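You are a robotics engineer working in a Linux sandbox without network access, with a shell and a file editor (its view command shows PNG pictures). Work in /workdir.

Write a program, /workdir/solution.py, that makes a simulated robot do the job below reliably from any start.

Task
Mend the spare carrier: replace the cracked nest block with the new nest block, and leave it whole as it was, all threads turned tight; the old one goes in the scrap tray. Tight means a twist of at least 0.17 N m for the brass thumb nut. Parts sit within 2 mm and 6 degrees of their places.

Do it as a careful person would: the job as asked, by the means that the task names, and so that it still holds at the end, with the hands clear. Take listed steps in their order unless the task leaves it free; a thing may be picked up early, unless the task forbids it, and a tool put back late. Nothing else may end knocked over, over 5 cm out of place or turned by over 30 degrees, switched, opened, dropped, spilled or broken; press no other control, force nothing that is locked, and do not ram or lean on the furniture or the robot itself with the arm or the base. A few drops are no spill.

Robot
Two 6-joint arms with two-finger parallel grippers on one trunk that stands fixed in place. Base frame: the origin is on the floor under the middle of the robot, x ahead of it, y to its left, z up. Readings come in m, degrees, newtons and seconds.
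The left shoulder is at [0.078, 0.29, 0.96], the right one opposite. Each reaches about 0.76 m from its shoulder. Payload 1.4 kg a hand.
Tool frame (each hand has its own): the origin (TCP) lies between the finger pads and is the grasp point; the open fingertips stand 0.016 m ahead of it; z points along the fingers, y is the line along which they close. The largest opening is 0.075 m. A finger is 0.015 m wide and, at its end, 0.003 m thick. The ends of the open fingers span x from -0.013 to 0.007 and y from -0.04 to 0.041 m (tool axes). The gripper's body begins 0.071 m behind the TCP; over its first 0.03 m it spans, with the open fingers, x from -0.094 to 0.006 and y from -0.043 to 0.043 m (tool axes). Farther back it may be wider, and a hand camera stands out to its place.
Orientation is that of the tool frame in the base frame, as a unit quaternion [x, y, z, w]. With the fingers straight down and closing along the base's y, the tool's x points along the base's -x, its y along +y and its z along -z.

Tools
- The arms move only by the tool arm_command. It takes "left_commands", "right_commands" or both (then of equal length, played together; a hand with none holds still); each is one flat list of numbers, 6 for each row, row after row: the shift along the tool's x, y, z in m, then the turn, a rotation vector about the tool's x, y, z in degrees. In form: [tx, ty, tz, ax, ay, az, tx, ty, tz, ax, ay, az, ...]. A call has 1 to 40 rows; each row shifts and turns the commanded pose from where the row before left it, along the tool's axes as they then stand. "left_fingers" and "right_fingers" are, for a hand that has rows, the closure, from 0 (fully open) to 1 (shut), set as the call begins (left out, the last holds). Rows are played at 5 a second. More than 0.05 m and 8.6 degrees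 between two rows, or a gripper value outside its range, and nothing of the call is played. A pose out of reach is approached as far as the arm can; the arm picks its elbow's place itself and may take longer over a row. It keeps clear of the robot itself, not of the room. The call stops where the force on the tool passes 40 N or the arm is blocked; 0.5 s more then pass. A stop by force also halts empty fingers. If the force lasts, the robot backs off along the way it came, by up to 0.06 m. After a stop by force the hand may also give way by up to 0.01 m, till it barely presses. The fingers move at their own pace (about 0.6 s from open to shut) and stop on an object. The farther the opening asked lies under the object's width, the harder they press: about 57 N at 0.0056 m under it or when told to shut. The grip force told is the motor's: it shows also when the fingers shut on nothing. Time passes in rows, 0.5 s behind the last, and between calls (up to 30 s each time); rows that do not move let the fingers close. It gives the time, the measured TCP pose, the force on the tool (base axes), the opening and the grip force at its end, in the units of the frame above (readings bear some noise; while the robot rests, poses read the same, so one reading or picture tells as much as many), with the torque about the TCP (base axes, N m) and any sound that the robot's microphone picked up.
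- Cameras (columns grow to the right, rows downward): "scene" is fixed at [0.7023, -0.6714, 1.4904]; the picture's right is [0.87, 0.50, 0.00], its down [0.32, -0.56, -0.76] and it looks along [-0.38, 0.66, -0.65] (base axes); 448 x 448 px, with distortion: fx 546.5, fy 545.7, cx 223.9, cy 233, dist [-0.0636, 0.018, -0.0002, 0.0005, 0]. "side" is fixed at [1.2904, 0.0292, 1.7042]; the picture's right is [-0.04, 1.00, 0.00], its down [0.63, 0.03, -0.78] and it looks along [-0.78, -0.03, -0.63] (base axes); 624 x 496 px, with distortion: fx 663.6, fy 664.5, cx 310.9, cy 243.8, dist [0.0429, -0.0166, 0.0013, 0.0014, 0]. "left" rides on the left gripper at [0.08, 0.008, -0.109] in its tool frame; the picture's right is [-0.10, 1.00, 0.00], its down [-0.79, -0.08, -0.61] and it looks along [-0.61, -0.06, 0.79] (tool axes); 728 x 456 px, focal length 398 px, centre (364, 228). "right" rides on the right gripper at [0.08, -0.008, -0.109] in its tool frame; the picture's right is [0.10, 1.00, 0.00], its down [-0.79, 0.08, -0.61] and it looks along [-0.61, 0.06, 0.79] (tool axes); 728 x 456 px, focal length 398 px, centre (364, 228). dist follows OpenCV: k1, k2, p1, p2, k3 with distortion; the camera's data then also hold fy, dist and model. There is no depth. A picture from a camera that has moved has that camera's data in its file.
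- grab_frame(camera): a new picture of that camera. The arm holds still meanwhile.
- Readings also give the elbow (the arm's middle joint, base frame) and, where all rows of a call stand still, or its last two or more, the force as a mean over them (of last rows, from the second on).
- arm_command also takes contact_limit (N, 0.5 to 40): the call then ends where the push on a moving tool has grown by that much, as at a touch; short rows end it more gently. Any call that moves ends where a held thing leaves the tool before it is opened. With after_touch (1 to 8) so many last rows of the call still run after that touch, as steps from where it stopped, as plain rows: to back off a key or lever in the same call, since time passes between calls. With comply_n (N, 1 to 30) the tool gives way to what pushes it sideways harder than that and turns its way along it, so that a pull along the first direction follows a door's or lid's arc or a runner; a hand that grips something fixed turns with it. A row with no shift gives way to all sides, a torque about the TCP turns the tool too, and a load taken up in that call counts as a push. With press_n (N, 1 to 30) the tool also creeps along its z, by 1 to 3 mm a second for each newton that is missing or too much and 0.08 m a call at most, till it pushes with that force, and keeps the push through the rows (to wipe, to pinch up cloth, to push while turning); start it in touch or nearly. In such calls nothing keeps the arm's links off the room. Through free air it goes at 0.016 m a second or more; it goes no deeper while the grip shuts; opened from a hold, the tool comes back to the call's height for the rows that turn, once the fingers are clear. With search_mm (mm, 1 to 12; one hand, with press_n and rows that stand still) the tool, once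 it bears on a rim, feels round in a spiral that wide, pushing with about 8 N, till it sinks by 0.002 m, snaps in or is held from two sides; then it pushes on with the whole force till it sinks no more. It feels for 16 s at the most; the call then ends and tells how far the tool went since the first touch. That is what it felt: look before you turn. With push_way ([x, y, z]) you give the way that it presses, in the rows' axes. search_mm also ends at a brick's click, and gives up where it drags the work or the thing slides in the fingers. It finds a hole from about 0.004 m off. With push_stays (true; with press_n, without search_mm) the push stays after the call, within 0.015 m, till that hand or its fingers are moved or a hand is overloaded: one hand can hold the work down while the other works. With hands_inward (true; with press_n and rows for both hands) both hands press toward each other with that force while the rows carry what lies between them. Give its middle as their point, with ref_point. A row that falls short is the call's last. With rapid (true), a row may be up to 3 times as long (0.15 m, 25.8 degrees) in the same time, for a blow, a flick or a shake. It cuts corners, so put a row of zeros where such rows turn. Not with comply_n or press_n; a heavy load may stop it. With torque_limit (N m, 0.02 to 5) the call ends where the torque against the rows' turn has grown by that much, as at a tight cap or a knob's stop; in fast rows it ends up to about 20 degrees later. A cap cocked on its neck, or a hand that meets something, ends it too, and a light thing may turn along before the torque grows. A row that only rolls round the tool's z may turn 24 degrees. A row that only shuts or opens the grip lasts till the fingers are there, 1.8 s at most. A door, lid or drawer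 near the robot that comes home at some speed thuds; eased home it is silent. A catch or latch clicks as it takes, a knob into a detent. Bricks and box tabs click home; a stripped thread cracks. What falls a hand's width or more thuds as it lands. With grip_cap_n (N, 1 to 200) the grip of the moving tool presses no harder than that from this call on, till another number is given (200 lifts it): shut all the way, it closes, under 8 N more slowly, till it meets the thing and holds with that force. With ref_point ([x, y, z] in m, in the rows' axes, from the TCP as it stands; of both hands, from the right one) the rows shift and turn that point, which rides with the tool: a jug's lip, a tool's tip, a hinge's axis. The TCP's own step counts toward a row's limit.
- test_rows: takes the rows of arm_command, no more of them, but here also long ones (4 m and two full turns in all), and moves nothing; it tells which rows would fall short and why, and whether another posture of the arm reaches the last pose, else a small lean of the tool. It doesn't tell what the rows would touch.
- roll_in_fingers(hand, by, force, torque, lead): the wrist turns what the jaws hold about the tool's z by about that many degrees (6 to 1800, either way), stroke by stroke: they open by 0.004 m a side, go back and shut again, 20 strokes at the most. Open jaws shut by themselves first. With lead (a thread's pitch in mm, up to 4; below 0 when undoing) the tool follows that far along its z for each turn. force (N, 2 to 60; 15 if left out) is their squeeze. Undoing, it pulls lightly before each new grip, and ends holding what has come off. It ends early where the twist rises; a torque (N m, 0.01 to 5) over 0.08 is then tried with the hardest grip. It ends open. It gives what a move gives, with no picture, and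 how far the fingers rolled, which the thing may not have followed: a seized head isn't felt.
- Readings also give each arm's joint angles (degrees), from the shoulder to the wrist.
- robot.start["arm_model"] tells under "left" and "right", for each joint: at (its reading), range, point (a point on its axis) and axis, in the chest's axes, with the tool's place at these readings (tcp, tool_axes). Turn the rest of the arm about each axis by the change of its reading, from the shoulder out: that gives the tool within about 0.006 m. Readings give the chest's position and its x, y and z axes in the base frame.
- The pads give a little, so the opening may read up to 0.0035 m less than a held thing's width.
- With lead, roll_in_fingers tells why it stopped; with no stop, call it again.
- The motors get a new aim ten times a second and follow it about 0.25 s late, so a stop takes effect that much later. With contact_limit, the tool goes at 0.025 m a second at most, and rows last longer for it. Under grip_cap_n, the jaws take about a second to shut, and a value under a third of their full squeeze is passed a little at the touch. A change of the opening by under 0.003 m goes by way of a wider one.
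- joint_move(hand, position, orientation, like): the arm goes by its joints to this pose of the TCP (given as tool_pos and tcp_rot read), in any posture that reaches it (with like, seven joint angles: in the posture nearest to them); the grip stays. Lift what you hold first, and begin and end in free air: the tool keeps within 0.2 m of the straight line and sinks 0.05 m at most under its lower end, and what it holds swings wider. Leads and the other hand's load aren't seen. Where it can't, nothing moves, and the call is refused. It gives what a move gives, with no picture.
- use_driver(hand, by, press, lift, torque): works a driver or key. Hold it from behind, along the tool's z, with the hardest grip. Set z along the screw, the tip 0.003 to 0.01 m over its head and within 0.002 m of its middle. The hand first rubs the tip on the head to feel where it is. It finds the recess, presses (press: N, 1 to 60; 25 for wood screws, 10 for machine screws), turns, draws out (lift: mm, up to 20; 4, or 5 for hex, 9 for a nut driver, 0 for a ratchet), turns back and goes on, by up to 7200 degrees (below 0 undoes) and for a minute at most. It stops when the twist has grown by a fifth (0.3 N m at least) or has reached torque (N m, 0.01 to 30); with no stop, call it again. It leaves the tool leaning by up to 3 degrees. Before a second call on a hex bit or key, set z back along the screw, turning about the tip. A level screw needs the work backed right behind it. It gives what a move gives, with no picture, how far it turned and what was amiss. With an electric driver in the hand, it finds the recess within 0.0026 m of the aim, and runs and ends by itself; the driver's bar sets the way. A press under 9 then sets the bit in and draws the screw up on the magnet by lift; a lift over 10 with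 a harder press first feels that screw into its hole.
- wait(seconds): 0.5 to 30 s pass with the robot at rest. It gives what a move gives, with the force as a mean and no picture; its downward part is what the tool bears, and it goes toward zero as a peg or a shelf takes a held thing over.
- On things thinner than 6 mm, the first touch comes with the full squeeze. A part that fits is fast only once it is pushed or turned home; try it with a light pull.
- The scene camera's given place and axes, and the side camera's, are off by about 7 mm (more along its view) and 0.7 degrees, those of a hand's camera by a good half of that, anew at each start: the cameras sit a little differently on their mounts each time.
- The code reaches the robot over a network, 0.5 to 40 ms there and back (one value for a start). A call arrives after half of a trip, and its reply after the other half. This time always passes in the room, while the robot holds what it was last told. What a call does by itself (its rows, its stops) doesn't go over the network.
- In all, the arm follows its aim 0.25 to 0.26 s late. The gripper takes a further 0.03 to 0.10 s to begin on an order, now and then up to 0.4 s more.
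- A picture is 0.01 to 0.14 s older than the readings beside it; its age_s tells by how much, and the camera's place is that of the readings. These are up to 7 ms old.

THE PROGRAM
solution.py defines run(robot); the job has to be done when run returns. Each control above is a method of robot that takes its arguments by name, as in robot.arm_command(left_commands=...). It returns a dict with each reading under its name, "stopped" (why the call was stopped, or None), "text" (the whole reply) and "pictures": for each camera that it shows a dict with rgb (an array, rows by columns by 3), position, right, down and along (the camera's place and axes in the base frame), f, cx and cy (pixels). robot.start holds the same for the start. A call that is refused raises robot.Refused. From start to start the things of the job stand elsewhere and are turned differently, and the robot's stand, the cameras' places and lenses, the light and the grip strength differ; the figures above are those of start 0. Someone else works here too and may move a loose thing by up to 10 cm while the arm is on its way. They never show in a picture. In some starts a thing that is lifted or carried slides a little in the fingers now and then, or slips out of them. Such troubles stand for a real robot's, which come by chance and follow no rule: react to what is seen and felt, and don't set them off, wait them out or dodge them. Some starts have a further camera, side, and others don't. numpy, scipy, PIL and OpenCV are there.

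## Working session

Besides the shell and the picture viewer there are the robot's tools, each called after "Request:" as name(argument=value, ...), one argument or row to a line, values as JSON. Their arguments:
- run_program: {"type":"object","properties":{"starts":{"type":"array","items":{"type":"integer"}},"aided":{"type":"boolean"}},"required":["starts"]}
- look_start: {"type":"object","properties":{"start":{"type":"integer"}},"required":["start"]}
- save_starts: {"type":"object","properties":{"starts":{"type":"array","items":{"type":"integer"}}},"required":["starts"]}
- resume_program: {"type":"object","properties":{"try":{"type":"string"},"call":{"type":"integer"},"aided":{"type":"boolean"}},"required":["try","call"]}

Start 0 reads:
clock: 0.0
left_tool_pos: [0.2999, 0.1451, 1.0224]
left_tcp_rot: [0.004, 1.0, -0.004, 0.0]
left_contact_force: [0.2, 0.6, -0.4]
left_moment: [-0.04, 0.0, 0.01]
left_opening: 0.0751
left_finger_force: 0.0
left_joint angles: [28.5, 11.8, 0.0, 81.8, 86.1, 89.6, 28.0]
left_elbow: [0.1251, 0.2648, 1.2181]
right_tool_pos: [0.2658, -0.4573, 1.0186]
right_tcp_rot: [0.005, 1.0, -0.004, -0.003]
right_contact_force: [-0.2, -0.3, 0.9]
right_moment: [-0.01, 0.03, 0.01]
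right_opening: 0.0751
right_finger_force: 0.1
right_joint angles: [-32.0, 5.5, 0.0, 90.1, 84.3, 90.6, -31.4]
right_elbow: [0.0988, -0.324, 1.223]
chest position: [-0.0001, -0.0001, 0.96]
chest axes: [[1.0, -0.0002, 0.0], [0.0002, 1.0, 0.0], [0.0, 0.0, 1.0]]
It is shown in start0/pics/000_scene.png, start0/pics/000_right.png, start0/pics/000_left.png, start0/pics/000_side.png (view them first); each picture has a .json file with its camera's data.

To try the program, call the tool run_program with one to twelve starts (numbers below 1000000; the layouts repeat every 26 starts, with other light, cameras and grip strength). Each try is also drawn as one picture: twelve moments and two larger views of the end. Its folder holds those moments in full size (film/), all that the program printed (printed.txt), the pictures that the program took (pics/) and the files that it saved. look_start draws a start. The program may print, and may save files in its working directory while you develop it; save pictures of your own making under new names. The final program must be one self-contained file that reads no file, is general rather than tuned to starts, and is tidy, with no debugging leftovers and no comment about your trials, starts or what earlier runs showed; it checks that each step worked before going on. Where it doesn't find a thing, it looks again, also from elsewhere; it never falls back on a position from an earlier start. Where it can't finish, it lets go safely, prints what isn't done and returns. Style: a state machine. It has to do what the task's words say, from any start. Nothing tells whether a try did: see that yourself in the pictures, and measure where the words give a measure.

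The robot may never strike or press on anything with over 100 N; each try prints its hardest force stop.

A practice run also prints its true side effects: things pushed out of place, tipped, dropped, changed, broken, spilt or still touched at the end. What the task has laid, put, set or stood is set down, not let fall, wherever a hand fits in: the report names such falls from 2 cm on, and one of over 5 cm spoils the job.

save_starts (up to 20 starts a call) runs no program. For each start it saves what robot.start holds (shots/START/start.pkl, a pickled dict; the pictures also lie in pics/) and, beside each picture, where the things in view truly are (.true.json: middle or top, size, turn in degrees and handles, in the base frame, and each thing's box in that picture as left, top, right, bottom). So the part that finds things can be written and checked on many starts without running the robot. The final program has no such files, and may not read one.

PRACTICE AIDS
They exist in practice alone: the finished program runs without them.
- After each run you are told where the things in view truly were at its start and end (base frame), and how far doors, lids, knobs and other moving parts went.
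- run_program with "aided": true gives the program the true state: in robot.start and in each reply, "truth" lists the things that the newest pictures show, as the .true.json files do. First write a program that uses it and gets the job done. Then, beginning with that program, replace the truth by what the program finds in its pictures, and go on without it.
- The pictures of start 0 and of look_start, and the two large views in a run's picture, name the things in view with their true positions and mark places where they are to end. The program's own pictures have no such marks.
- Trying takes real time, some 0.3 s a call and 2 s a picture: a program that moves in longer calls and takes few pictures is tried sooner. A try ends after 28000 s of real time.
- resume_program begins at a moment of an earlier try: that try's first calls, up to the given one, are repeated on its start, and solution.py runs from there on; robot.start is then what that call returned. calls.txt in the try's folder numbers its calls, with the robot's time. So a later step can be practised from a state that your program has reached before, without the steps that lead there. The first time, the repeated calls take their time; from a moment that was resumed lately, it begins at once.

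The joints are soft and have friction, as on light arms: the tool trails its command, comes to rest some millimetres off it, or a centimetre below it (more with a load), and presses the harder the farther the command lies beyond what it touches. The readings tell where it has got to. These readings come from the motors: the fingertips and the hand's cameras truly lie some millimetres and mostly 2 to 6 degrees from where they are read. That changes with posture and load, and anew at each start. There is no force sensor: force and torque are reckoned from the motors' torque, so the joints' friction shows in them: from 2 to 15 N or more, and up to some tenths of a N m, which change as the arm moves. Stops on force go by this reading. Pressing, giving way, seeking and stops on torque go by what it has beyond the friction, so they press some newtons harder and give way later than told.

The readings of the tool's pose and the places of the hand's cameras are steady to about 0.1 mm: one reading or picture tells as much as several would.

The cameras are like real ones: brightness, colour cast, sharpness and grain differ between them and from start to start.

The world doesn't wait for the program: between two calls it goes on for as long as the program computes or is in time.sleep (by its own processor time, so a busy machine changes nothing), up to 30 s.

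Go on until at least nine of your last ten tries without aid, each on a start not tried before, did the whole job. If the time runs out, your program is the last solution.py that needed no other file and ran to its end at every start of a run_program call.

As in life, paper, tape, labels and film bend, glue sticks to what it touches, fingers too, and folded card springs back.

```bash
cd /workdir; ls -laR . | head -50; cat start0/pics/*.json; nproc; free -g; python3 -c "import numpy, scipy, cv2, PIL; print(numpy.__version__, scipy.__version__, cv2.__version__, PIL.__version__)"; pip list 2>/dev/null
```

```text
.:
total 16
drwxr-xr-x  4 agent agent 4096 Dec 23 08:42 .
drwxr-xr-x 22 root  root  4096 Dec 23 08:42 ..
drwxr-xr-x  2 agent agent 4096 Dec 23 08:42 pics
drwxr-xr-x  3 agent agent 4096 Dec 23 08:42 start0

./pics:
total 8
drwxr-xr-x 2 agent agent 4096 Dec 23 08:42 .
drwxr-xr-x 4 agent agent 4096 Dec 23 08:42 ..

./start0:
total 12
drwxr-xr-x 3 agent agent 4096 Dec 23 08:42 .
drwxr-xr-x 4 agent agent 4096 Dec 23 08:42 ..
drwxr-xr-x 2 agent agent 4096 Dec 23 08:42 pics

./start0/pics:
total 1532
drwxr-xr-x 2 agent agent   4096 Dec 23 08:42 .
drwxr-xr-x 3 agent agent   4096 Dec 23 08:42 ..
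-rw-r--r-- 1 agent agent    200 Jan  1  1970 000_left.json
-rw-r--r-- 1 agent agent 437454 Jan  1  1970 000_left.png
-rw-r--r-- 1 agent agent    199 Jan  1  1970 000_right.json
-rw-r--r-- 1 agent agent 343117 Jan  1  1970 000_right.png
-rw-r--r-- 1 agent agent    275 Jan  1  1970 000_scene.json
-rw-r--r-- 1 agent agent 313905 Jan  1  1970 000_scene.png
-rw-r--r-- 1 agent agent    275 Jan  1  1970 000_side.json
-rw-r--r-- 1 agent agent 442713 Jan  1  1970 000_side.png
{"position": [0.2201, 0.1537, 1.1314], "right": [0.1054, 0.9944, -0.0075], "down": [0.7874, -0.0788, 0.6114], "along": [0.6074, -0.0704, -0.7913], "f": 398.4, "cx": 364.0, "cy": 228.0, "age_s": 0.033}{"position": [0.1867, -0.4631, 1.1279], "right": [-0.0874, 0.9961, -0.0074], "down": [0.7915, 0.074, 0.6068], "along": [0.6049, 0.0473, -0.7949], "f": 398.4, "cx": 364.0, "cy": 228.0, "age_s": 0.019}{"position": [0.7023, -0.6714, 1.4904], "right": [0.8671, 0.498, 0.0], "down": [0.3233, -0.5628, -0.7607], "along": [-0.3789, 0.6597, -0.6491], "f": 546.5, "cx": 223.9, "cy": 233.0, "fy": 545.7, "dist": [-0.0636, 0.018, -0.0002, 0.0005, 0], "model": "radial", "age_s": 0.036}{"position": [1.2904, 0.0292, 1.7042], "right": [-0.0442, 0.999, 0.0], "down": [0.6291, 0.0278, -0.7769], "along": [-0.7761, -0.0343, -0.6297], "f": 663.6, "cx": 310.9, "cy": 243.8, "fy": 664.5, "dist": [0.0429, -0.0166, 0.0013, 0.0014, 0], "model": "radial", "age_s": 0.089}2
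               total        used        free      shared  buff/cache   available
Mem:               3           0           3           0           0           3
Swap:              0           0           0
2.3.5 1.16.1 4.12.0 12.3.0
```

View /workdir/start0/pics/000_scene.png

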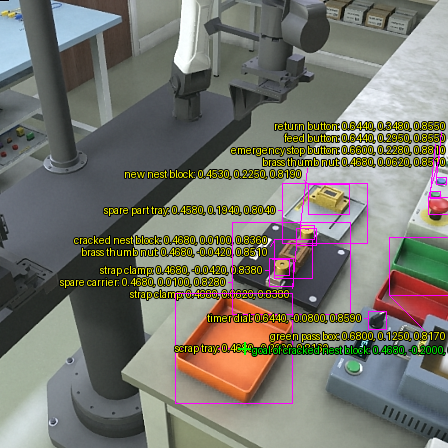

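View /workdir/start0/pics/000_right.png

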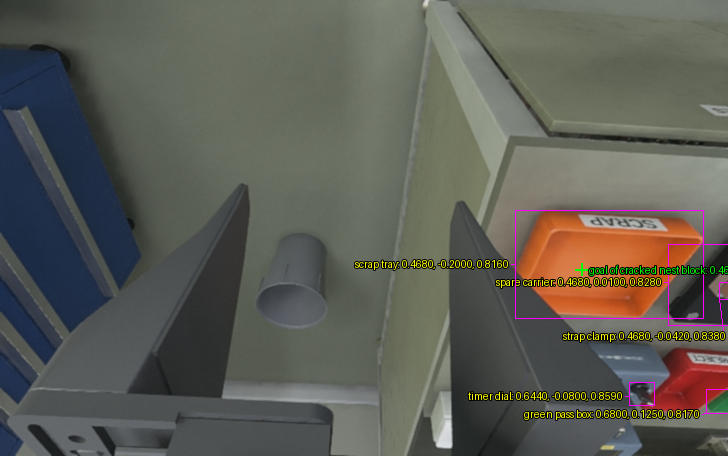

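View /workdir/start0/pics/000_left.png

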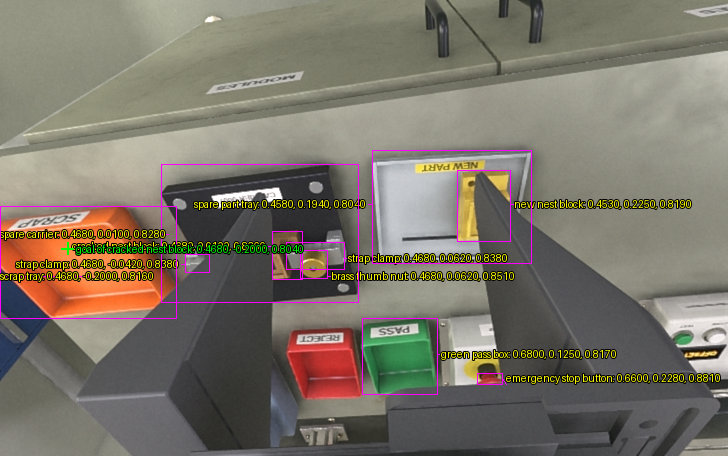

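View /workdir/start0/pics/000_side.png

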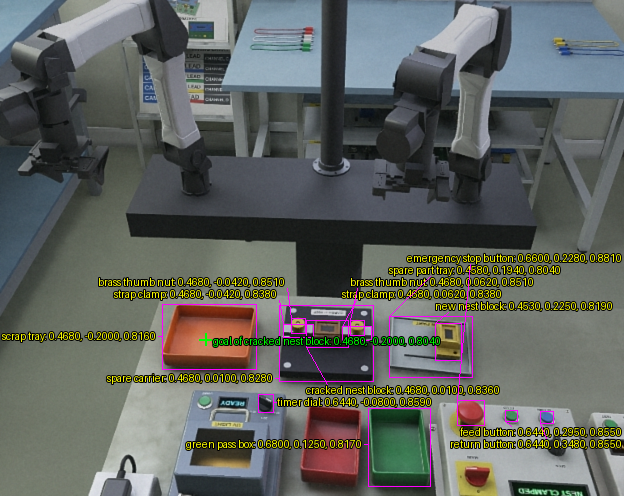

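Request:
save_starts(
  starts=[0,1,2,3,4,5,6,7,8,9,10,11,12,13,14,15,16,17,18,19],
)

```text
shots/0: start.pkl, pics/000_scene.true.json, pics/000_right.true.json, pics/000_left.true.json, pics/000_side.true.json
shots/1: start.pkl, pics/000_scene.true.json, pics/000_right.true.json, pics/000_left.true.json, pics/000_side.true.json
shots/2: start.pkl, pics/000_scene.true.json, pics/000_right.true.json, pics/000_left.true.json, pics/000_side.true.json
shots/3: start.pkl, pics/000_scene.true.json, pics/000_right.true.json, pics/000_left.true.json, pics/000_side.true.json
shots/4: start.pkl, pics/000_scene.true.json, pics/000_right.true.json, pics/000_left.true.json, pics/000_side.true.json
shots/5: start.pkl, pics/000_scene.true.json, pics/000_right.true.json, pics/000_left.true.json, pics/000_side.true.json
shots/6: start.pkl, pics/000_scene.true.json, pics/000_right.true.json, pics/000_left.true.json, pics/000_side.true.json
shots/7: start.pkl, pics/000_scene.true.json, pics/000_right.true.json, pics/000_left.true.json, pics/000_side.true.json
shots/8: start.pkl, pics/000_scene.true.json, pics/000_right.true.json, pics/000_left.true.json, pics/000_side.true.json
shots/9: start.pkl, pics/000_scene.true.json, pics/000_right.true.json, pics/000_left.true.json, pics/000_side.true.json
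shots/10: start.pkl, pics/000_scene.true.json, pics/000_right.true.json, pics/000_left.true.json, pics/000_side.true.json
shots/11: start.pkl, pics/000_scene.true.json, pics/000_right.true.json, pics/000_left.true.json, pics/000_side.true.json
shots/12: start.pkl, pics/000_scene.true.json, pics/000_right.true.json, pics/000_left.true.json, pics/000_side.true.json
shots/13: start.pkl, pics/000_scene.true.json, pics/000_right.true.json, pics/000_left.true.json, pics/000_side.true.json
shots/14: start.pkl, pics/000_scene.true.json, pics/000_right.true.json, pics/000_left.true.json, pics/000_side.true.json
shots/15: start.pkl, pics/000_scene.true.json, pics/000_right.true.json, pics/000_left.true.json, pics/000_side.true.json
shots/16: start.pkl, pics/000_scene.true.json, pics/000_right.true.json, pics/000_left.true.json, pics/000_side.true.json
shots/17: start.pkl, pics/000_scene.true.json, pics/000_right.true.json, pics/000_left.true.json, pics/000_side.true.json
shots/18: start.pkl, pics/000_scene.true.json, pics/000_right.true.json, pics/000_left.true.json, pics/000_side.true.json
shots/19: start.pkl, pics/000_scene.true.json, pics/000_right.true.json, pics/000_left.true.json, pics/000_side.true.json
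```

```bash
cd /workdir; ls shots/0 shots/0/pics; for c in scene side left right; do echo $c; cat shots/0/pics/000_$c.true.json; echo; done; python3 -c "
import pickle
d=pickle.load(open('shots/0/start.pkl','rb'))
for k,v in d.items():
    if k=='pictures':
        for c,p in v.items(): print(c,{a:(b.shape if a=='rgb' else b) for a,b in p.items()})
    else: print(k,repr(v))
"
```

```text
shots/0:
pics
start.pkl

shots/0/pics:
000_left.json
000_left.png
000_left.true.json
000_right.json
000_right.png
000_right.true.json
000_scene.json
000_scene.png
000_scene.true.json
000_side.json
000_side.png
000_side.true.json
scene
{"time_s": 0.0, "things": [{"name": "new nest block", "centre": [0.453, 0.225, 0.819], "size": [0.074, 0.04, 0.028], "yaw": 176.0, "tilt": 0, "foot_top_z": [0.805, 0.833], "box": [308, 184, 349, 214]}, {"name": "strap clamp", "centre": [0.468, 0.062, 0.838], "size": [0.052, 0.02, 0.012], "yaw": -90.0, "tilt": 0, "foot_top_z": [0.832, 0.844], "box": [296, 228, 316, 245]}, {"name": "strap clamp", "centre": [0.468, -0.042, 0.838], "size": [0.052, 0.02, 0.012], "yaw": -90.0, "tilt": 0, "foot_top_z": [0.832, 0.844], "box": [269, 258, 293, 286]}, {"name": "brass thumb nut", "centre": [0.468, 0.062, 0.851], "size": [0.024, 0.024, 0.014], "yaw": -90.0, "tilt": 0, "foot_top_z": [0.844, 0.858], "box": [300, 225, 314, 239]}, {"name": "brass thumb nut", "centre": [0.468, -0.042, 0.851], "size": [0.024, 0.024, 0.014], "yaw": -90.0, "tilt": 0, "foot_top_z": [0.844, 0.858], "box": [274, 259, 289, 275]}, {"name": "cracked nest block", "centre": [0.468, 0.01, 0.836], "size": [0.074, 0.04, 0.028], "yaw": -90.0, "tilt": 0, "foot_top_z": [0.822, 0.85], "box": [274, 239, 312, 278]}, {"name": "scrap tray", "top": [0.468, -0.2, 0.804], "size": [0.142, 0.116], "yaw": -90.0}, {"name":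 "spare part tray", "centre": [0.458, 0.194, 0.804], "size": [0.14, 0.124, 0.009], "yaw": -94.0, "tilt": 0, "foot_top_z": [0.8, 0.809], "box": [282, 183, 367, 243]}, {"name": "spare carrier", "centre": [0.468, 0.01, 0.828], "size": [0.16, 0.16, 0.056], "yaw": -90.0, "tilt": 0, "foot_top_z": [0.8, 0.856], "box": [232, 222, 350, 314]}, {"name": "scrap tray", "centre": [0.468, -0.2, 0.816], "size": [0.15, 0.124, 0.032], "yaw": -90.0, "tilt": 0, "foot_top_z": [0.8, 0.832], "box": [175, 293, 292, 403]}, {"name": "emergency stop button", "centre": [0.66, 0.228, 0.881], "handles": [[0.66, 0.228, 0.883]], "moves": "slides", "axis": [0.0, 0.0, -1.0], "now": 0.0, "shut_open": [0.0, 0.007], "box": [428, 197, 450, 214]}, {"name": "feed button", "centre": [0.644, 0.295, 0.855], "handles": [[0.644, 0.295, 0.859]], "moves": "slides", "axis": [0.0, 0.0, -1.0], "now": -0.0, "shut_open": [0.0, 0.003], "box": [430, 191, 440, 198]}, {"name": "return button", "centre": [0.644, 0.348, 0.855], "handles": [[0.644, 0.348, 0.859]], "moves": "slides", "axis": [0.0, 0.0, -1.0], "now": -0.0, "shut_open": [0.0, 0.003], "box": [436, 177, 446, 184]}, {"name": "green pass box", "centre": [0.68, 0.125, 0.817], "size": [0.084, 0.115, 0.034], "yaw": -88.0, "tilt": 0, "foot_top_z": [0.8, 0.834], "box": [389, 237, 459, 295]}, {"name": "timer dial", "centre": [0.644, -0.08, 0.859], "handles": [[0.644, -0.08, 0.865]], "moves": "turns", "axis": [0.0, 0.0, -1.0], "pivot": [0.644, -0.08, 0.85], "now": -60.0, "shut_open": [-60.0, 60.0], "box": [368, 311, 386, 329]}]}
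side
{"time_s": 0.0, "things": [{"name": "new nest block", "centre": [0.453, 0.225, 0.819], "size": [0.074, 0.04, 0.028], "yaw": 176.0, "tilt": 0, "foot_top_z": [0.805, 0.833], "box": [435, 323, 461, 360]}, {"name": "strap clamp", "centre": [0.468, 0.062, 0.838], "size": [0.052, 0.02, 0.012], "yaw": -90.0, "tilt": 0, "foot_top_z": [0.832, 0.844], "box": [342, 326, 371, 340]}, {"name": "strap clamp", "centre": [0.468, -0.042, 0.838], "size": [0.052, 0.02, 0.012], "yaw": -90.0, "tilt": 0, "foot_top_z": [0.832, 0.844], "box": [283, 324, 313, 337]}, {"name": "brass thumb nut", "centre": [0.468, 0.062, 0.851], "size": [0.024, 0.024, 0.014], "yaw": -90.0, "tilt": 0, "foot_top_z": [0.844, 0.858], "box": [350, 320, 364, 335]}, {"name": "brass thumb nut", "centre": [0.468, -0.042, 0.851], "size": [0.024, 0.024, 0.014], "yaw": -90.0, "tilt": 0, "foot_top_z": [0.844, 0.858], "box": [291, 318, 305, 333]}, {"name": "cracked nest block", "centre": [0.468, 0.01, 0.836], "size": [0.074, 0.04, 0.028], "yaw": -90.0, "tilt": 0, "foot_top_z": [0.822, 0.85], "box": [306, 320, 348, 347]}, {"name": "scrap tray", "top": [0.468, -0.2, 0.804], "size": [0.142, 0.116], "yaw": -90.0}, {"name": "spare part tray", "centre": [0.458, 0.194, 0.804], "size": [0.14, 0.124, 0.009], "yaw": -94.0, "tilt": 0, "foot_top_z": [0.8, 0.809], "box": [389, 316, 472, 377]}, {"name": "spare carrier", "centre": [0.468, 0.01, 0.828], "size": [0.16, 0.16, 0.056], "yaw": -90.0, "tilt": 0, "foot_top_z": [0.8, 0.856], "box": [279, 305, 373, 381]}, {"name": "scrap tray", "centre": [0.468, -0.2, 0.816], "size": [0.15, 0.124, 0.032], "yaw": -90.0, "tilt": 0, "foot_top_z": [0.8, 0.832], "box": [162, 304, 256, 369]}, {"name": "emergency stop button", "centre": [0.66, 0.228, 0.881], "handles": [[0.66, 0.228, 0.883]], "moves": "slides",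 "axis": [0.0, 0.0, -1.0], "now": 0.0, "shut_open": [0.0, 0.007], "box": [457, 400, 484, 425]}, {"name": "feed button", "centre": [0.644, 0.295, 0.855], "handles": [[0.644, 0.295, 0.859]], "moves": "slides", "axis": [0.0, 0.0, -1.0], "now": -0.0, "shut_open": [0.0, 0.003], "box": [505, 410, 517, 421]}, {"name": "return button", "centre": [0.644, 0.348, 0.855], "handles": [[0.644, 0.348, 0.859]], "moves": "slides", "axis": [0.0, 0.0, -1.0], "now": -0.0, "shut_open": [0.0, 0.003], "box": [540, 411, 553, 423]}, {"name": "green pass box", "centre": [0.68, 0.125, 0.817], "size": [0.084, 0.115, 0.034], "yaw": -88.0, "tilt": 0, "foot_top_z": [0.8, 0.834], "box": [368, 408, 430, 486]}, {"name": "timer dial", "centre": [0.644, -0.08, 0.859], "handles": [[0.644, -0.08, 0.865]], "moves": "turns", "axis": [0.0, 0.0, -1.0], "pivot": [0.644, -0.08, 0.85], "now": -60.0, "shut_open": [-60.0, 60.0], "box": [258, 394, 273, 412]}]}
left
{"time_s": 0.0, "things": [{"name": "new nest block", "centre": [0.453, 0.225, 0.819], "size": [0.074, 0.04, 0.028], "yaw": 176.0, "tilt": 0, "foot_top_z": [0.805, 0.833], "box": [457, 170, 510, 241]}, {"name": "strap clamp", "centre": [0.468, 0.062, 0.838], "size": [0.052, 0.02, 0.012], "yaw": -90.0, "tilt": 0, "foot_top_z": [0.832, 0.844], "box": [286, 242, 344, 269]}, {"name": "strap clamp", "centre": [0.468, -0.042, 0.838], "size": [0.052, 0.02, 0.012], "yaw": -90.0, "tilt": 0, "foot_top_z": [0.832, 0.844], "box": [185, 254, 209, 272]}, {"name": "brass thumb nut", "centre": [0.468, 0.062, 0.851], "size": [0.024, 0.024, 0.014], "yaw": -90.0, "tilt": 0, "foot_top_z": [0.844, 0.858], "box": [300, 250, 327, 278]}, {"name": "brass thumb nut", "centre": [0.468, -0.042, 0.851], "size": [0.024, 0.024, 0.014], "yaw": -90.0, "tilt": 0, "foot_top_z": [0.844, 0.858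]}, {"name": "cracked nest block", "centre": [0.468, 0.01, 0.836], "size": [0.074, 0.04, 0.028], "yaw": -90.0, "tilt": 0, "foot_top_z": [0.822, 0.85], "box": [272, 231, 302, 279]}, {"name": "scrap tray", "top": [0.468, -0.2, 0.804], "size": [0.142, 0.116], "yaw": -90.0}, {"name": "spare part tray", "centre": [0.458, 0.194, 0.804], "size": [0.14, 0.124, 0.009], "yaw": -94.0, "tilt": 0, "foot_top_z": [0.8, 0.809], "box": [372, 150, 531, 263]}, {"name": "spare carrier", "centre": [0.468, 0.01, 0.828], "size": [0.16, 0.16, 0.056], "yaw": -90.0, "tilt": 0, "foot_top_z": [0.8, 0.856], "box": [161, 164, 358, 302]}, {"name": "scrap tray", "centre": [0.468, -0.2, 0.816], "size": [0.15, 0.124, 0.032], "yaw": -90.0, "tilt": 0, "foot_top_z": [0.8, 0.832], "box": [0, 206, 176, 318]}, {"name": "emergency stop button", "centre": [0.66, 0.228, 0.881], "handles": [[0.66, 0.228, 0.883]], "moves": "slides", "axis": [0.0, 0.0, -1.0], "now": 0.0, "shut_open": [0.0, 0.007], "box": [477, 373, 502, 384]}, {"name": "feed button", "centre": [0.644, 0.295, 0.855], "handles": [[0.644, 0.295, 0.859]], "moves": "slides", "axis": [0.0, 0.0, -1.0], "now": -0.0, "shut_open": [0.0, 0.003]}, {"name": "return button", "centre": [0.644, 0.348, 0.855], "handles": [[0.644, 0.348, 0.859]], "moves": "slides", "axis": [0.0, 0.0, -1.0], "now": -0.0, "shut_open": [0.0, 0.003]}, {"name": "green pass box", "centre": [0.68, 0.125, 0.817], "size": [0.084, 0.115, 0.034], "yaw": -88.0, "tilt": 0, "foot_top_z": [0.8, 0.834], "box": [362, 318, 437, 394]}, {"name": "timer dial", "centre": [0.644, -0.08, 0.859], "handles": [[0.644, -0.08, 0.865]], "moves": "turns", "axis": [0.0, 0.0, -1.0], "pivot": [0.644, -0.08, 0.85], "now": -60.0, "shut_open": [-60.0, 60.0]}]}
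right
{"time_s": 0.0, "things": [{"name": "new nest block", "centre": [0.453, 0.225, 0.819], "size": [0.074, 0.04, 0.028], "yaw": 176.0, "tilt": 0, "foot_top_z": [0.805, 0.833]}, {"name": "strap clamp", "centre": [0.468, 0.062, 0.838], "size": [0.052, 0.02, 0.012], "yaw": -90.0, "tilt": 0, "foot_top_z": [0.832, 0.844]}, {"name": "strap clamp", "centre": [0.468, -0.042, 0.838], "size": [0.052, 0.02, 0.012], "yaw": -90.0, "tilt": 0, "foot_top_z": [0.832, 0.844], "box": [719, 282, 728, 299]}, {"name": "brass thumb nut", "centre": [0.468, 0.062, 0.851], "size": [0.024, 0.024, 0.014], "yaw": -90.0, "tilt": 0, "foot_top_z": [0.844, 0.858]}, {"name": "brass thumb nut", "centre": [0.468, -0.042, 0.851], "size": [0.024, 0.024, 0.014], "yaw": -90.0, "tilt": 0, "foot_top_z": [0.844, 0.858]}, {"name": "cracked nest block", "centre": [0.468, 0.01, 0.836], "size": [0.074, 0.04, 0.028], "yaw": -90.0, "tilt": 0, "foot_top_z": [0.822, 0.85]}, {"name": "scrap tray", "top": [0.468, -0.2, 0.804], "size": [0.142, 0.116], "yaw": -90.0}, {"name": "spare part tray", "centre": [0.458, 0.194, 0.804], "size": [0.14, 0.124, 0.009], "yaw": -94.0, "tilt": 0, "foot_top_z": [0.8, 0.809]}, {"name": "spare carrier", "centre": [0.468, 0.01, 0.828], "size": [0.16, 0.16, 0.056], "yaw": -90.0, "tilt": 0, "foot_top_z": [0.8, 0.856], "box": [668, 244, 728, 325]}, {"name": "scrap tray", "centre": [0.468, -0.2, 0.816], "size": [0.15, 0.124, 0.032], "yaw": -90.0, "tilt": 0, "foot_top_z": [0.8, 0.832], "box": [515, 210, 703, 318]}, {"name": "emergency stop button", "centre": [0.66, 0.228, 0.881], "handles": [[0.66, 0.228, 0.883]], "moves": "slides", "axis": [0.0, 0.0, -1.0], "now": 0.0, "shut_open": [0.0, 0.007]}, {"name": "feed button", "centre": [0.644, 0.295, 0.855], "handles": [[0.644, 0.295, 0.859]], "moves":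 "slides", "axis": [0.0, 0.0, -1.0], "now": -0.0, "shut_open": [0.0, 0.003]}, {"name": "return button", "centre": [0.644, 0.348, 0.855], "handles": [[0.644, 0.348, 0.859]], "moves": "slides", "axis": [0.0, 0.0, -1.0], "now": -0.0, "shut_open": [0.0, 0.003]}, {"name": "green pass box", "centre": [0.68, 0.125, 0.817], "size": [0.084, 0.115, 0.034], "yaw": -88.0, "tilt": 0, "foot_top_z": [0.8, 0.834], "box": [706, 389, 728, 413]}, {"name": "timer dial", "centre": [0.644, -0.08, 0.859], "handles": [[0.644, -0.08, 0.865]], "moves": "turns", "axis": [0.0, 0.0, -1.0], "pivot": [0.644, -0.08, 0.85], "now": -60.0, "shut_open": [-60.0, 60.0], "box": [629, 382, 654, 405]}]}
stopped None
text 'clock: 0.0\nleft_tool_pos: [0.2999, 0.1451, 1.0224]\nleft_tcp_rot: [0.004, 1.0, -0.004, 0.0]\nleft_contact_force: [0.2, 0.6, -0.4]\nleft_moment: [-0.04, 0.0, 0.01]\nleft_opening: 0.0751\nleft_finger_force: 0.0\nleft_joint angles: [28.5, 11.8, 0.0, 81.8, 86.1, 89.6, 28.0]\nleft_elbow: [0.1251, 0.2648, 1.2181]\nright_tool_pos: [0.2658, -0.4573, 1.0186]\nright_tcp_rot: [0.005, 1.0, -0.004, -0.003]\nright_contact_force: [-0.2, -0.3, 0.9]\nright_moment: [-0.01, 0.03, 0.01]\nright_opening: 0.0751\nright_finger_force: 0.1\nright_joint angles: [-32.0, 5.5, 0.0, 90.1, 84.3, 90.6, -31.4]\nright_elbow: [0.0988, -0.324, 1.223]\nchest position: [-0.0001, -0.0001, 0.96]\nchest axes: [[1.0, -0.0002, 0.0], [0.0002, 1.0, 0.0], [0.0, 0.0, 1.0]]'
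clock 0.0
left_tool_pos [0.2999, 0.1451, 1.0224]
left_tcp_rot [0.004, 1.0, -0.004, 0.0]
left_contact_force [0.2, 0.6, -0.4]
left_moment [-0.04, 0.0, 0.01]
left_opening 0.0751
left_finger_force 0.0
left_joint angles [28.5, 11.8, 0.0, 81.8, 86.1, 89.6, 28.0]
left_elbow [0.1251, 0.2648, 1.2181]
right_tool_pos [0.2658, -0.4573, 1.0186]
right_tcp_rot [0.005, 1.0, -0.004, -0.003]
right_contact_force [-0.2, -0.3, 0.9]
right_moment [-0.01, 0.03, 0.01]
right_opening 0.0751
right_finger_force 0.1
right_joint angles [-32.0, 5.5, 0.0, 90.1, 84.3, 90.6, -31.4]
right_elbow [0.0988, -0.324, 1.223]
chest position [-0.0001, -0.0001, 0.96]
chest axes [[1.0, -0.0002, 0.0], [0.0002, 1.0, 0.0], [0.0, 0.0, 1.0]]
scene {'position': array([ 0.7023, -0.6714,  1.4904]), 'right': array([0.8671, 0.498 , 0.    ]), 'down': array([ 0.3233, -0.5628, -0.7607]), 'along': array([-0.3789,  0.6597, -0.6491]), 'f': 546.5, 'cx': 223.9, 'cy': 233.0, 'fy': 545.7, 'dist': array([-0.0636,  0.018 , -0.0002,  0.0005,  0.    ]), 'model': 'radial', 'age_s': 0.036, 'rgb': (448, 448, 3)}
right {'position': array([ 0.1867, -0.4631,  1.1279]), 'right': array([-0.0874,  0.9961, -0.0074]), 'down': array([0.7915, 0.074 , 0.6068]), 'along': array([ 0.6049,  0.0473, -0.7949]), 'f': 398.4, 'cx': 364.0, 'cy': 228.0, 'age_s': 0.019, 'rgb': (456, 728, 3)}
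left {'position': array([0.2201, 0.1537, 1.1314]), 'right': array([ 0.1054,  0.9944, -0.0075]), 'down': array([ 0.7874, -0.0788,  0.6114]), 'along': array([ 0.6074, -0.0704, -0.7913]), 'f': 398.4, 'cx': 364.0, 'cy': 228.0, 'age_s': 0.033, 'rgb': (456, 728, 3)}
side {'position': array([1.2904, 0.0292, 1.7042]), 'right': array([-0.0442,  0.999 ,  0.    ]), 'down': array([ 0.6291,  0.0278, -0.7769]), 'along': array([-0.7761, -0.0343, -0.6297]), 'f': 663.6, 'cx': 310.9, 'cy': 243.8, 'fy': 664.5, 'dist': array([ 0.0429, -0.0166,  0.0013,  0.0014,  0.    ]), 'model': 'radial', 'age_s': 0.089, 'rgb': (496, 624, 3)}
arm_model {'left': {'at': [28.47, 11.84, 0.0, 81.83, 86.1, 89.59, 28.02], 'range': [[-148.0, 173.0], [-88.0, 118.0], [0.0, 0.0], [2.0, 175.0], [-88.0, 88.0], [2.0, 178.0], [-118.0, 118.0]], 'point': [[0.06, 0.3, -0.0409], [0.0776, 0.2904, 0.0], [0.0776, 0.2904, 0.0], [0.1252, 0.2646, 0.2584], [0.3435, 0.1463, 0.3026], [0.3785, 0.1273, 0.2287], [0.3438, 0.1459, 0.1933]], 'axis': [[0.0, 0.0, -1.0], [0.4766, 0.8791, 0.0], [0.0, 0.0, 0.0], [0.4766, 0.8791, 0.0], [0.4766, 0.8791, 0.0], [0.8791, -0.4766, 0.004], [-0.0001, 0.0082, 1.0]], 'slides': [False, False, False, False, False, False, False], 'tcp': [0.2998, 0.1451, 0.0623], 'tool_axes': [[-1.0, 0.0078, -0.0002], [0.0078, 0.9999, -0.0082], [0.0001, -0.0082, -1.0]]}, 'right': {'at': [-31.95, 5.53, 0.0, 90.11, 84.31, 90.55, -31.38], 'range': [[-148.0, 173.0], [-88.0, 118.0], [0.0, 0.0], [2.0, 175.0], [-88.0, 88.0], [2.0, 178.0], [-118.0, 118.0]], 'point': [[0.06, -0.3, -0.0409], [0.077, -0.3106, 0.0], [0.077, -0.3106, 0.0], [0.0986, -0.324, 0.2628], [0.3105, -0.4562, 0.2984], [0.344, -0.4771, 0.2244], [0.3103, -0.4565, 0.1891]], 'axis': [[0.0, 0.0, 1.0], [0.5292, 0.8485, 0.0], [0.0, 0.0, 0.0], [0.5292, 0.8485, 0.0], [0.5292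, 0.8485, 0.0], [-0.8485, 0.5292, -0.0008], [-0.0045, -0.0086, -1.0]], 'slides': [False, False, False, False, False, False, False], 'tcp': [0.2658, -0.4572, 0.0583], 'tool_axes': [[-0.9999, 0.01, 0.0044], [0.01, 0.9999, -0.0086], [-0.0045, -0.0086, -1.0]]}}
```

Request:
save_starts(
  starts=[20,21,22,23,24,25,26,27,28,29,30,31,32,33,34,35,36,37,38,39],
)

```text
shots/20: start.pkl, pics/000_scene.true.json, pics/000_right.true.json, pics/000_left.true.json, pics/000_side.true.json
shots/21: start.pkl, pics/000_scene.true.json, pics/000_right.true.json, pics/000_left.true.json, pics/000_side.true.json
shots/22: start.pkl, pics/000_scene.true.json, pics/000_right.true.json, pics/000_left.true.json, pics/000_side.true.json
shots/23: start.pkl, pics/000_scene.true.json, pics/000_right.true.json, pics/000_left.true.json, pics/000_side.true.json
shots/24: start.pkl, pics/000_scene.true.json, pics/000_right.true.json, pics/000_left.true.json, pics/000_side.true.json
shots/25: start.pkl, pics/000_scene.true.json, pics/000_right.true.json, pics/000_left.true.json, pics/000_side.true.json
shots/26: start.pkl, pics/000_scene.true.json, pics/000_right.true.json, pics/000_left.true.json, pics/000_side.true.json
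shots/27: start.pkl, pics/000_scene.true.json, pics/000_right.true.json, pics/000_left.true.json, pics/000_side.true.json
shots/28: start.pkl, pics/000_scene.true.json, pics/000_right.true.json, pics/000_left.true.json, pics/000_side.true.json
shots/29: start.pkl, pics/000_scene.true.json, pics/000_right.true.json, pics/000_left.true.json, pics/000_side.true.json
shots/30: start.pkl, pics/000_scene.true.json, pics/000_right.true.json, pics/000_left.true.json, pics/000_side.true.json
shots/31: start.pkl, pics/000_scene.true.json, pics/000_right.true.json, pics/000_left.true.json, pics/000_side.true.json
shots/32: start.pkl, pics/000_scene.true.json, pics/000_right.true.json, pics/000_left.true.json, pics/000_side.true.json
shots/33: start.pkl, pics/000_scene.true.json, pics/000_right.true.json, pics/000_left.true.json, pics/000_side.true.json
shots/34: start.pkl, pics/000_scene.true.json, pics/000_right.true.json, pics/000_left.true.json, pics/000_side.true.json
shots/35: start.pkl, pics/000_scene.true.json, pics/000_right.true.json, pics/000_left.true.json, pics/000_side.true.json
shots/36: start.pkl, pics/000_scene.true.json, pics/000_right.true.json, pics/000_left.true.json, pics/000_side.true.json
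shots/37: start.pkl, pics/000_scene.true.json, pics/000_right.true.json, pics/000_left.true.json, pics/000_side.true.json
shots/38: start.pkl, pics/000_scene.true.json, pics/000_right.true.json, pics/000_left.true.json, pics/000_side.true.json
shots/39: start.pkl, pics/000_scene.true.json, pics/000_right.true.json, pics/000_left.true.json, pics/000_side.true.json
```

```bash
cd /workdir; mkdir -p dev; cat > dev/lst.py <<'E'
import json,pickle,glob
for s in range(40):
    d=pickle.load(open(f'shots/{s}/start.pkl','rb'))
    T={}
    for f in glob.glob(f'shots/{s}/pics/*.true.json'):
        for t in json.load(open(f))['things']:
            if 'centre' in t: T[(t['name'],tuple(t['centre']))]=t
    print(s, list(d['pictures']), 'L',d['left_tool_pos'],'R',d['right_tool_pos'], 'chest',d['chest position'], d['pictures']['scene']['position'],d['pictures']['scene']['rgb'].shape)
    for k,t in sorted(T.items()):
        if any(w in k[0] for w in ('button','dial','pass')): continue
        print('    ',k[0],t['centre'],t.get('size'),t.get('yaw'))
E
python3 dev/lst.py | head -150
```

```text
0 ['scene', 'right', 'left', 'side'] L [0.2999, 0.1451, 1.0224] R [0.2658, -0.4573, 1.0186] chest [-0.0001, -0.0001, 0.96] [ 0.7023 -0.6714  1.4904] (448, 448, 3)
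     brass thumb nut [0.468, -0.042, 0.851] [0.024, 0.024, 0.014] -90.0
     brass thumb nut [0.468, 0.062, 0.851] [0.024, 0.024, 0.014] -90.0
     cracked nest block [0.468, 0.01, 0.836] [0.074, 0.04, 0.028] -90.0
     new nest block [0.453, 0.225, 0.819] [0.074, 0.04, 0.028] 176.0
     scrap tray [0.468, -0.2, 0.816] [0.15, 0.124, 0.032] -90.0
     spare carrier [0.468, 0.01, 0.828] [0.16, 0.16, 0.056] -90.0
     spare part tray [0.458, 0.194, 0.804] [0.14, 0.124, 0.009] -94.0
     strap clamp [0.468, -0.042, 0.838] [0.052, 0.02, 0.012] -90.0
     strap clamp [0.468, 0.062, 0.838] [0.052, 0.02, 0.012] -90.0
1 ['scene', 'right', 'left', 'side'] L [0.2811, 0.1816, 1.0225] R [0.2647, -0.0627, 1.021] chest [0.0, -0.0001, 0.9602] [ 0.8828 -0.7367  1.5585] (448, 448, 3)
     brass thumb nut [0.368, 0.008, 0.851] [0.024, 0.024, 0.014] -90.0
     brass thumb nut [0.368, 0.112, 0.851] [0.024, 0.024, 0.014] -90.0
     cracked nest block [0.368, 0.06, 0.836] [0.074, 0.04, 0.028] -90.0
     new nest block [0.364, 0.239, 0.819] [0.074, 0.04, 0.028] 179.0
     scrap tray [0.368, -0.15, 0.816] [0.15, 0.124, 0.032] -90.0
     spare carrier [0.368, 0.06, 0.828] [0.16, 0.16, 0.056] -90.0
     spare part tray [0.382, 0.284, 0.804] [0.14, 0.124, 0.009] -91.0
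     strap clamp [0.368, 0.008, 0.838] [0.052, 0.02, 0.012] -90.0
     strap clamp [0.368, 0.112, 0.838] [0.052, 0.02, 0.012] -90.0
2 ['scene', 'right', 'left', 'side'] L [0.3064, 0.248, 1.0216] R [0.3969, -0.3009, 0.8824] chest [0.0, -0.0001, 0.96] [0.7193 0.4444 1.6241] (448, 448, 3)
     brass thumb nut [0.518, 0.058, 0.851] [0.024, 0.024, 0.014] -90.0
     brass thumb nut [0.518, 0.162, 0.851] [0.024, 0.024, 0.014] -90.0
     cracked nest block [0.518, 0.11, 0.836] [0.074, 0.04, 0.028] -90.0
     new nest block [0.526, 0.327, 0.819] [0.074, 0.04, 0.028] -107.0
     scrap tray [0.518, -0.1, 0.816] [0.15, 0.124, 0.032] -90.0
     spare carrier [0.518, 0.11, 0.828] [0.16, 0.16, 0.056] -90.0
     spare part tray [0.545, 0.324, 0.804] [0.14, 0.124, 0.009] -92.0
     strap clamp [0.518, 0.058, 0.838] [0.052, 0.02, 0.012] -90.0
     strap clamp [0.518, 0.162, 0.838] [0.052, 0.02, 0.012] -90.0
3 ['scene', 'right', 'left', 'side'] L [0.2649, 0.0664, 1.0232] R [0.3145, -0.2376, 1.0213] chest [-0.0001, -0.0, 0.9601] [ 0.9737 -0.3662  1.4218] (448, 448, 3)
     brass thumb nut [0.468, -0.142, 0.851] [0.024, 0.024, 0.014] -90.0
     brass thumb nut [0.468, -0.038, 0.851] [0.024, 0.024, 0.014] -90.0
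     cracked nest block [0.468, -0.09, 0.836] [0.074, 0.04, 0.028] -90.0
     curing box [0.715, -0.225, 0.828] [0.15, 0.2, 0.057] -90.0
     new nest block [0.375, 0.133, 0.814] [0.074, 0.04, 0.028] -93.0
     scrap tray [0.468, -0.3, 0.816] [0.15, 0.124, 0.032] -90.0
     spare carrier [0.468, -0.09, 0.828] [0.16, 0.16, 0.056] -90.0
     spare part tray [0.468, 0.115, 0.804] [0.14, 0.124, 0.009] -90.0
     strap clamp [0.468, -0.142, 0.838] [0.052, 0.02, 0.012] -90.0
     strap clamp [0.468, -0.038, 0.838] [0.052, 0.02, 0.012] -90.0
4 ['scene', 'right', 'left', 'side'] L [0.2578, 0.467, 1.0178] R [0.2558, -0.0996, 1.0216] chest [0.0001, -0.0001, 0.9599] [0.7052 0.5741 1.6191] (448, 448, 3)
     brass thumb nut [0.418, -0.042, 0.851] [0.024, 0.024, 0.014] -90.0
     brass thumb nut [0.418, 0.062, 0.851] [0.024, 0.024, 0.014] -90.0
     cracked nest block [0.418, 0.01, 0.836] [0.074, 0.04, 0.028] -90.0
     new nest block [0.4, 0.224, 0.819] [0.074, 0.04, 0.028] -106.0
     scrap tray [0.418, -0.2, 0.816] [0.15, 0.124, 0.032] -90.0
     spare carrier [0.418, 0.01, 0.828] [0.16, 0.16, 0.056] -90.0
     spare part tray [0.396, 0.225, 0.804] [0.14, 0.124, 0.009] -106.0
     strap clamp [0.418, -0.042, 0.838] [0.052, 0.02, 0.012] -90.0
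     strap clamp [0.418, 0.062, 0.838] [0.052, 0.02, 0.012] -90.0
5 ['scene', 'right', 'left', 'side'] L [0.261, 0.0819, 1.0219] R [0.2856, -0.1739, 1.0214] chest [0.0002, 0.0, 0.9602] [ 0.7984 -0.4813  1.52  ] (448, 448, 3)
     brass thumb nut [0.418, -0.142, 0.851] [0.024, 0.024, 0.014] -90.0
     brass thumb nut [0.418, -0.038, 0.851] [0.024, 0.024, 0.014] -90.0
     cracked nest block [0.418, -0.09, 0.836] [0.074, 0.04, 0.028] -90.0
     new nest block [0.512, 0.151, 0.814] [0.074, 0.04, 0.028] 78.0
     red reject box [0.634, -0.075, 0.817] [0.084, 0.115, 0.034] -93.0
     scrap tray [0.418, -0.3, 0.816] [0.15, 0.124, 0.032] -90.0
     spare carrier [0.418, -0.09, 0.828] [0.16, 0.16, 0.056] -90.0
     spare part tray [0.418, 0.115, 0.804] [0.14, 0.124, 0.009] -90.0
     strap clamp [0.418, -0.142, 0.838] [0.052, 0.02, 0.012] -90.0
     strap clamp [0.418, -0.038, 0.838] [0.052, 0.02, 0.012] -90.0
6 ['scene', 'right', 'left', 'side'] L [0.2725, 0.1914, 1.0215] R [0.3968, -0.2994, 0.8826] chest [-0.0001, 0.0002, 0.9599] [ 0.9398 -0.1058  1.5544] (448, 448, 3)
     brass thumb nut [0.468, 0.058, 0.851] [0.024, 0.024, 0.014] -90.0
     brass thumb nut [0.468, 0.162, 0.851] [0.024, 0.024, 0.014] -90.0
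     cracked nest block [0.468, 0.11, 0.836] [0.074, 0.04, 0.028] -90.0
     curing box [0.715, -0.025, 0.828] [0.15, 0.2, 0.057] -90.0
     curing box cord [0.771, -0.152, 0.823] None None
     curing box plug [0.81, -0.165, 0.856] [0.036, 0.04, 0.043] -90.0
     new nest block [0.447, 0.356, 0.819] [0.074, 0.04, 0.028] -100.0
     scrap tray [0.468, -0.1, 0.816] [0.15, 0.124, 0.032] -90.0
     spare carrier [0.468, 0.11, 0.828] [0.16, 0.16, 0.056] -90.0
     spare part tray [0.443, 0.357, 0.804] [0.14, 0.124, 0.009] -100.0
     strap clamp [0.468, 0.058, 0.838] [0.052, 0.02, 0.012] -90.0
     strap clamp [0.468, 0.162, 0.838] [0.052, 0.02, 0.012] -90.0
7 ['scene', 'right', 'left', 'side'] L [0.2504, 0.1041, 1.0236] R [0.2964, -0.1503, 1.0217] chest [0.0, 0.0, 0.9601] [0.7859 0.8278 1.6946] (448, 448, 3)
     brass thumb nut [0.468, -0.042, 0.851] [0.024, 0.024, 0.014] -90.0
     brass thumb nut [0.468, 0.062, 0.851] [0.024, 0.024, 0.014] -90.0
     cracked nest block [0.468, 0.01, 0.836] [0.074, 0.04, 0.028] -90.0
     new nest block [0.501, 0.25, 0.819] [0.074, 0.04, 0.028] -124.0
     scrap tray [0.468, -0.2, 0.816] [0.15, 0.124, 0.032] -90.0
     spare carrier [0.468, 0.01, 0.828] [0.16, 0.16, 0.056] -90.0
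     spare part tray [0.498, 0.253, 0.804] [0.14, 0.124, 0.009] -124.0
     strap clamp [0.468, -0.042, 0.838] [0.052, 0.02, 0.012] -90.0
     strap clamp [0.468, 0.062, 0.838] [0.052, 0.02, 0.012] -90.0
8 ['scene', 'right', 'left', 'side'] L [0.2607, 0.0753, 1.0232] R [0.2843, -0.1724, 1.0218] chest [-0.0, 0.0001, 0.96] [0.8115 0.3864 1.3593] (448, 448, 3)
     brass thumb nut [0.368, -0.092, 0.851] [0.024, 0.024, 0.014] -90.0
     brass thumb nut [0.368, 0.012, 0.851] [0.024, 0.024, 0.014] -90.0
     cracked nest block [0.368, -0.04, 0.836] [0.074, 0.04, 0.028] -90.0
     curing box [0.615, -0.175, 0.828] [0.15, 0.2, 0.057] -90.0
     new nest block [0.409, 0.156, 0.819] [0.074, 0.04, 0.028] -53.0
     scrap tray [0.368, -0.25, 0.816] [0.15, 0.124, 0.032] -90.0
     spare carrier [0.368, -0.04, 0.828] [0.16, 0.16, 0.056] -90.0
     spare part tray [0.406, 0.153, 0.804] [0.14, 0.124, 0.009] -53.0
     strap clamp [0.368, -0.092, 0.838] [0.052, 0.02, 0.012] -90.0
     strap clamp [0.368, 0.012, 0.838] [0.052, 0.02, 0.012] -90.0
9 ['scene', 'right', 'left', 'side'] L [0.3017, 0.1438, 1.0214] R [0.2676, -0.4535, 1.018] chest [-0.0, 0.0002, 0.96] [0.6261 0.5111 1.5027] (448, 448, 3)
     brass thumb nut [0.418, -0.042, 0.851] [0.024, 0.024, 0.014] -90.0
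     brass thumb nut [0.418, 0.062, 0.851] [0.024, 0.024, 0.014] -90.0
     cracked nest block [0.418, 0.01, 0.836] [0.074, 0.04, 0.028] -90.0
     main switch [0.7, 0.228, 0.862] None None
     new nest block [0.375, 0.276, 0.819] [0.074, 0.04, 0.028] -7.0
     red reject box [0.634, 0.025, 0.817] [0.084, 0.115, 0.034] -93.0
     scrap tray [0.418, -0.2, 0.816] [0.15, 0.124, 0.032] -90.0
     spare carrier [0.418, 0.01, 0.828] [0.16, 0.16, 0.056] -90.0
     spare part tray [0.394, 0.257, 0.804] [0.14, 0.124, 0.009] -83.0
     strap clamp [0.418, -0.042, 0.838] [0.052, 0.02, 0.012] -90.0
     strap clamp [0.418, 0.062, 0.838] [0.052, 0.02, 0.012] -90.0
10 ['scene', 'right', 'left', 'side'] L [0.3061, 0.2981, 1.0196] R [0.3003, -0.2549, 1.0215] chest [0.0001, -0.0, 0.96] [ 0.8539 -0.4993  1.4665] (448, 448, 3)
     brass thumb nut [0.418, -0.142, 0.851] [0.024, 0.024, 0.014] -90.0
     brass thumb nut [0.418, -0.038, 0.851] [0.024, 0.024, 0.014] -90.0
     cracked nest block [0.418, -0.09, 0.836] [0.074, 0.04, 0.028] -90.0
     new nest block [0.458, 0.142, 0.819] [0.074, 0.04, 0.028] -59.0
     scrap tray [0.418, -0.3, 0.816] [0.15, 0.124, 0.032] -90.0
     spare carrier [0.418, -0.09, 0.828] [0.16, 0.16, 0.056] -90.0
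     spare part tray [0.455, 0.14, 0.804] [0.14, 0.124, 0.009] -59.0
     strap clamp [0.418, -0.142, 0.838] [0.052, 0.02, 0.012] -90.0
     strap clamp [0.418, -0.038, 0.838] [0.052, 0.02, 0.012] -90.0
11 ['scene', 'right', 'left', 'side'] L [0.257, 0.0866, 1.023] R [0.2925, -0.1576, 1.0215] chest [-0.0001, -0.0001, 0.9601] [ 0.9133 -0.1132  1.5732] (448, 448, 3)
     brass thumb nut [0.468, -0.092, 0.851] [0.024, 0.024, 0.014] -90.0
     brass thumb nut [0.468, 0.012, 0.851] [0.024, 0.024, 0.014] -90.0
     cracked nest block [0.468, -0.04, 0.836] [0.074, 0.04, 0.028] -90.0
     new nest block [0.51, 0.178, 0.819] [0.074, 0.04, 0.028] -106.0
     scrap tray [0.468, -0.25, 0.816] [0.15, 0.124, 0.032] -90.0
     spare carrier [0.468, -0.04, 0.828] [0.16, 0.16, 0.056] -90.0
     spare part tray [0.506, 0.179, 0.804] [0.14, 0.124, 0.009] -106.0
     strap clamp [0.468, -0.092, 0.838] [0.052, 0.02, 0.012] -90.0
     strap clamp [0.468, 0.012, 0.838] [0.052, 0.02, 0.012] -90.0
12 ['scene', 'right', 'left', 'side'] L [0.288, 0.1651, 1.0227] R [0.256, -0.0986, 1.0219] chest [-0.0002, 0.0, 0.9601] [1.037  0.1372 1.8891] (448, 448, 3)
     brass thumb nut [0.418, -0.042, 0.851] [0.024, 0.024, 0.014] -90.0
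     brass thumb nut [0.418, 0.062, 0.851] [0.024, 0.024, 0.014] -90.0
     cracked nest block [0.418, 0.01, 0.836] [0.074, 0.04, 0.028] -90.0
     new nest block [0.39, 0.259, 0.819] [0.074, 0.04, 0.028] -68.0
     scrap tray [0.418, -0.2, 0.816] [0.15, 0.124, 0.032] -90.0
     spare carrier [0.418, 0.01, 0.828] [0.16, 0.16, 0.056] -90.0
     spare part tray [0.393, 0.239, 0.804] [0.14, 0.124, 0.009] -104.0
     strap clamp [0.418, -0.042, 0.838] [0.052, 0.02, 0.012] -90.0
     strap clamp [0.418, 0.062, 0.838] [0.052, 0.02, 0.012] -90.0
13 ['scene', 'right', 'left', 'side'] L [0.3073, 0.3005, 1.0188] R [0.2832, -0.174, 1.0214] chest [0.0001, -0.0, 0.96] [ 1.0011 -0.0401  1.5502] (448, 448, 3)
     brass thumb nut [0.468, -0.142, 0.851] [0.024, 0.024, 0.014] -90.0
     brass thumb nut [0.468, -0.038, 0.851] [0.024, 0.024, 0.014] -90.0
     cracked nest block [0.468, -0.09, 0.836] [0.074, 0.04, 0.028] -90.0
     new nest block [0.433, 0.077, 0.819] [0.074, 0.04, 0.028] -92.0
     scrap tray [0.468, -0.3, 0.816] [0.15, 0.124, 0.032] -90.0
     spare carrier [0.468, -0.09, 0.828] [0.16, 0.16, 0.056] -90.0
     spare part tray [0.468, 0.09, 0.804] [0.14, 0.124, 0.009] -103.0
     strap clamp [0.468, -0.142, 0.838] [0.052, 0.02, 0.012] -90.0
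     strap clamp [0.468, -0.038, 0.838] [0.052, 0.02, 0.012] -90.0
14 ['scene', 'right', 'left', 'side'] L [0.3022, 0.2539, 1.0213] R [0.397, -0.3031, 0.8825] chest [0.0, -0.0001, 0.9599] [0.8515 0.1795 1.5819] (448, 448, 3)
     brass thumb nut [0.418, 0.058, 0.851] [0.024, 0.024, 0.014] -90.0Traceback (most recent call last):
  File "/workdir/dev/lst.py", line 11, in <module>
    print('    ',k[0],t['centre'],t.get('size'),t.get('yaw'))
    ~~~~~^^^^^^^^^^^^^^^^^^^^^^^^^^^^^^^^^^^^^^^^^^^^^^^^^^^^
BrokenPipeError: [Errno 32] Broken pipe
```

```bash
cd /workdir; cat > dev/mont.py <<'E'
import sys,pickle,cv2,numpy as np
cam=sys.argv[1]; ss=[int(a) for a in sys.argv[2].split(',')]
ims=[]
for s in ss:
    d=pickle.load(open(f'shots/{s}/start.pkl','rb'))
    if cam not in d['pictures']: continue
    im=d['pictures'][cam]['rgb'][...,::-1].copy()
    cv2.putText(im,str(s),(5,20),0,0.7,(0,255,255),2); ims.append(im)
H=max(i.shape[0] for i in ims);W=max(i.shape[1] for i in ims)
n=int(sys.argv[3])
rows=(len(ims)+n-1)//n
M=np.zeros((rows*H,n*W,3),np.uint8)
for k,i in enumerate(ims): M[k//n*H:k//n*H+i.shape[0],k%n*W:k%n*W+i.shape[1]]=i
cv2.imwrite('dev/m.png',M)
E
python3 dev/mont.py scene 0,1,2,3,4,5,6,7,8,9,10,11 4
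```

```text
(no output)
```

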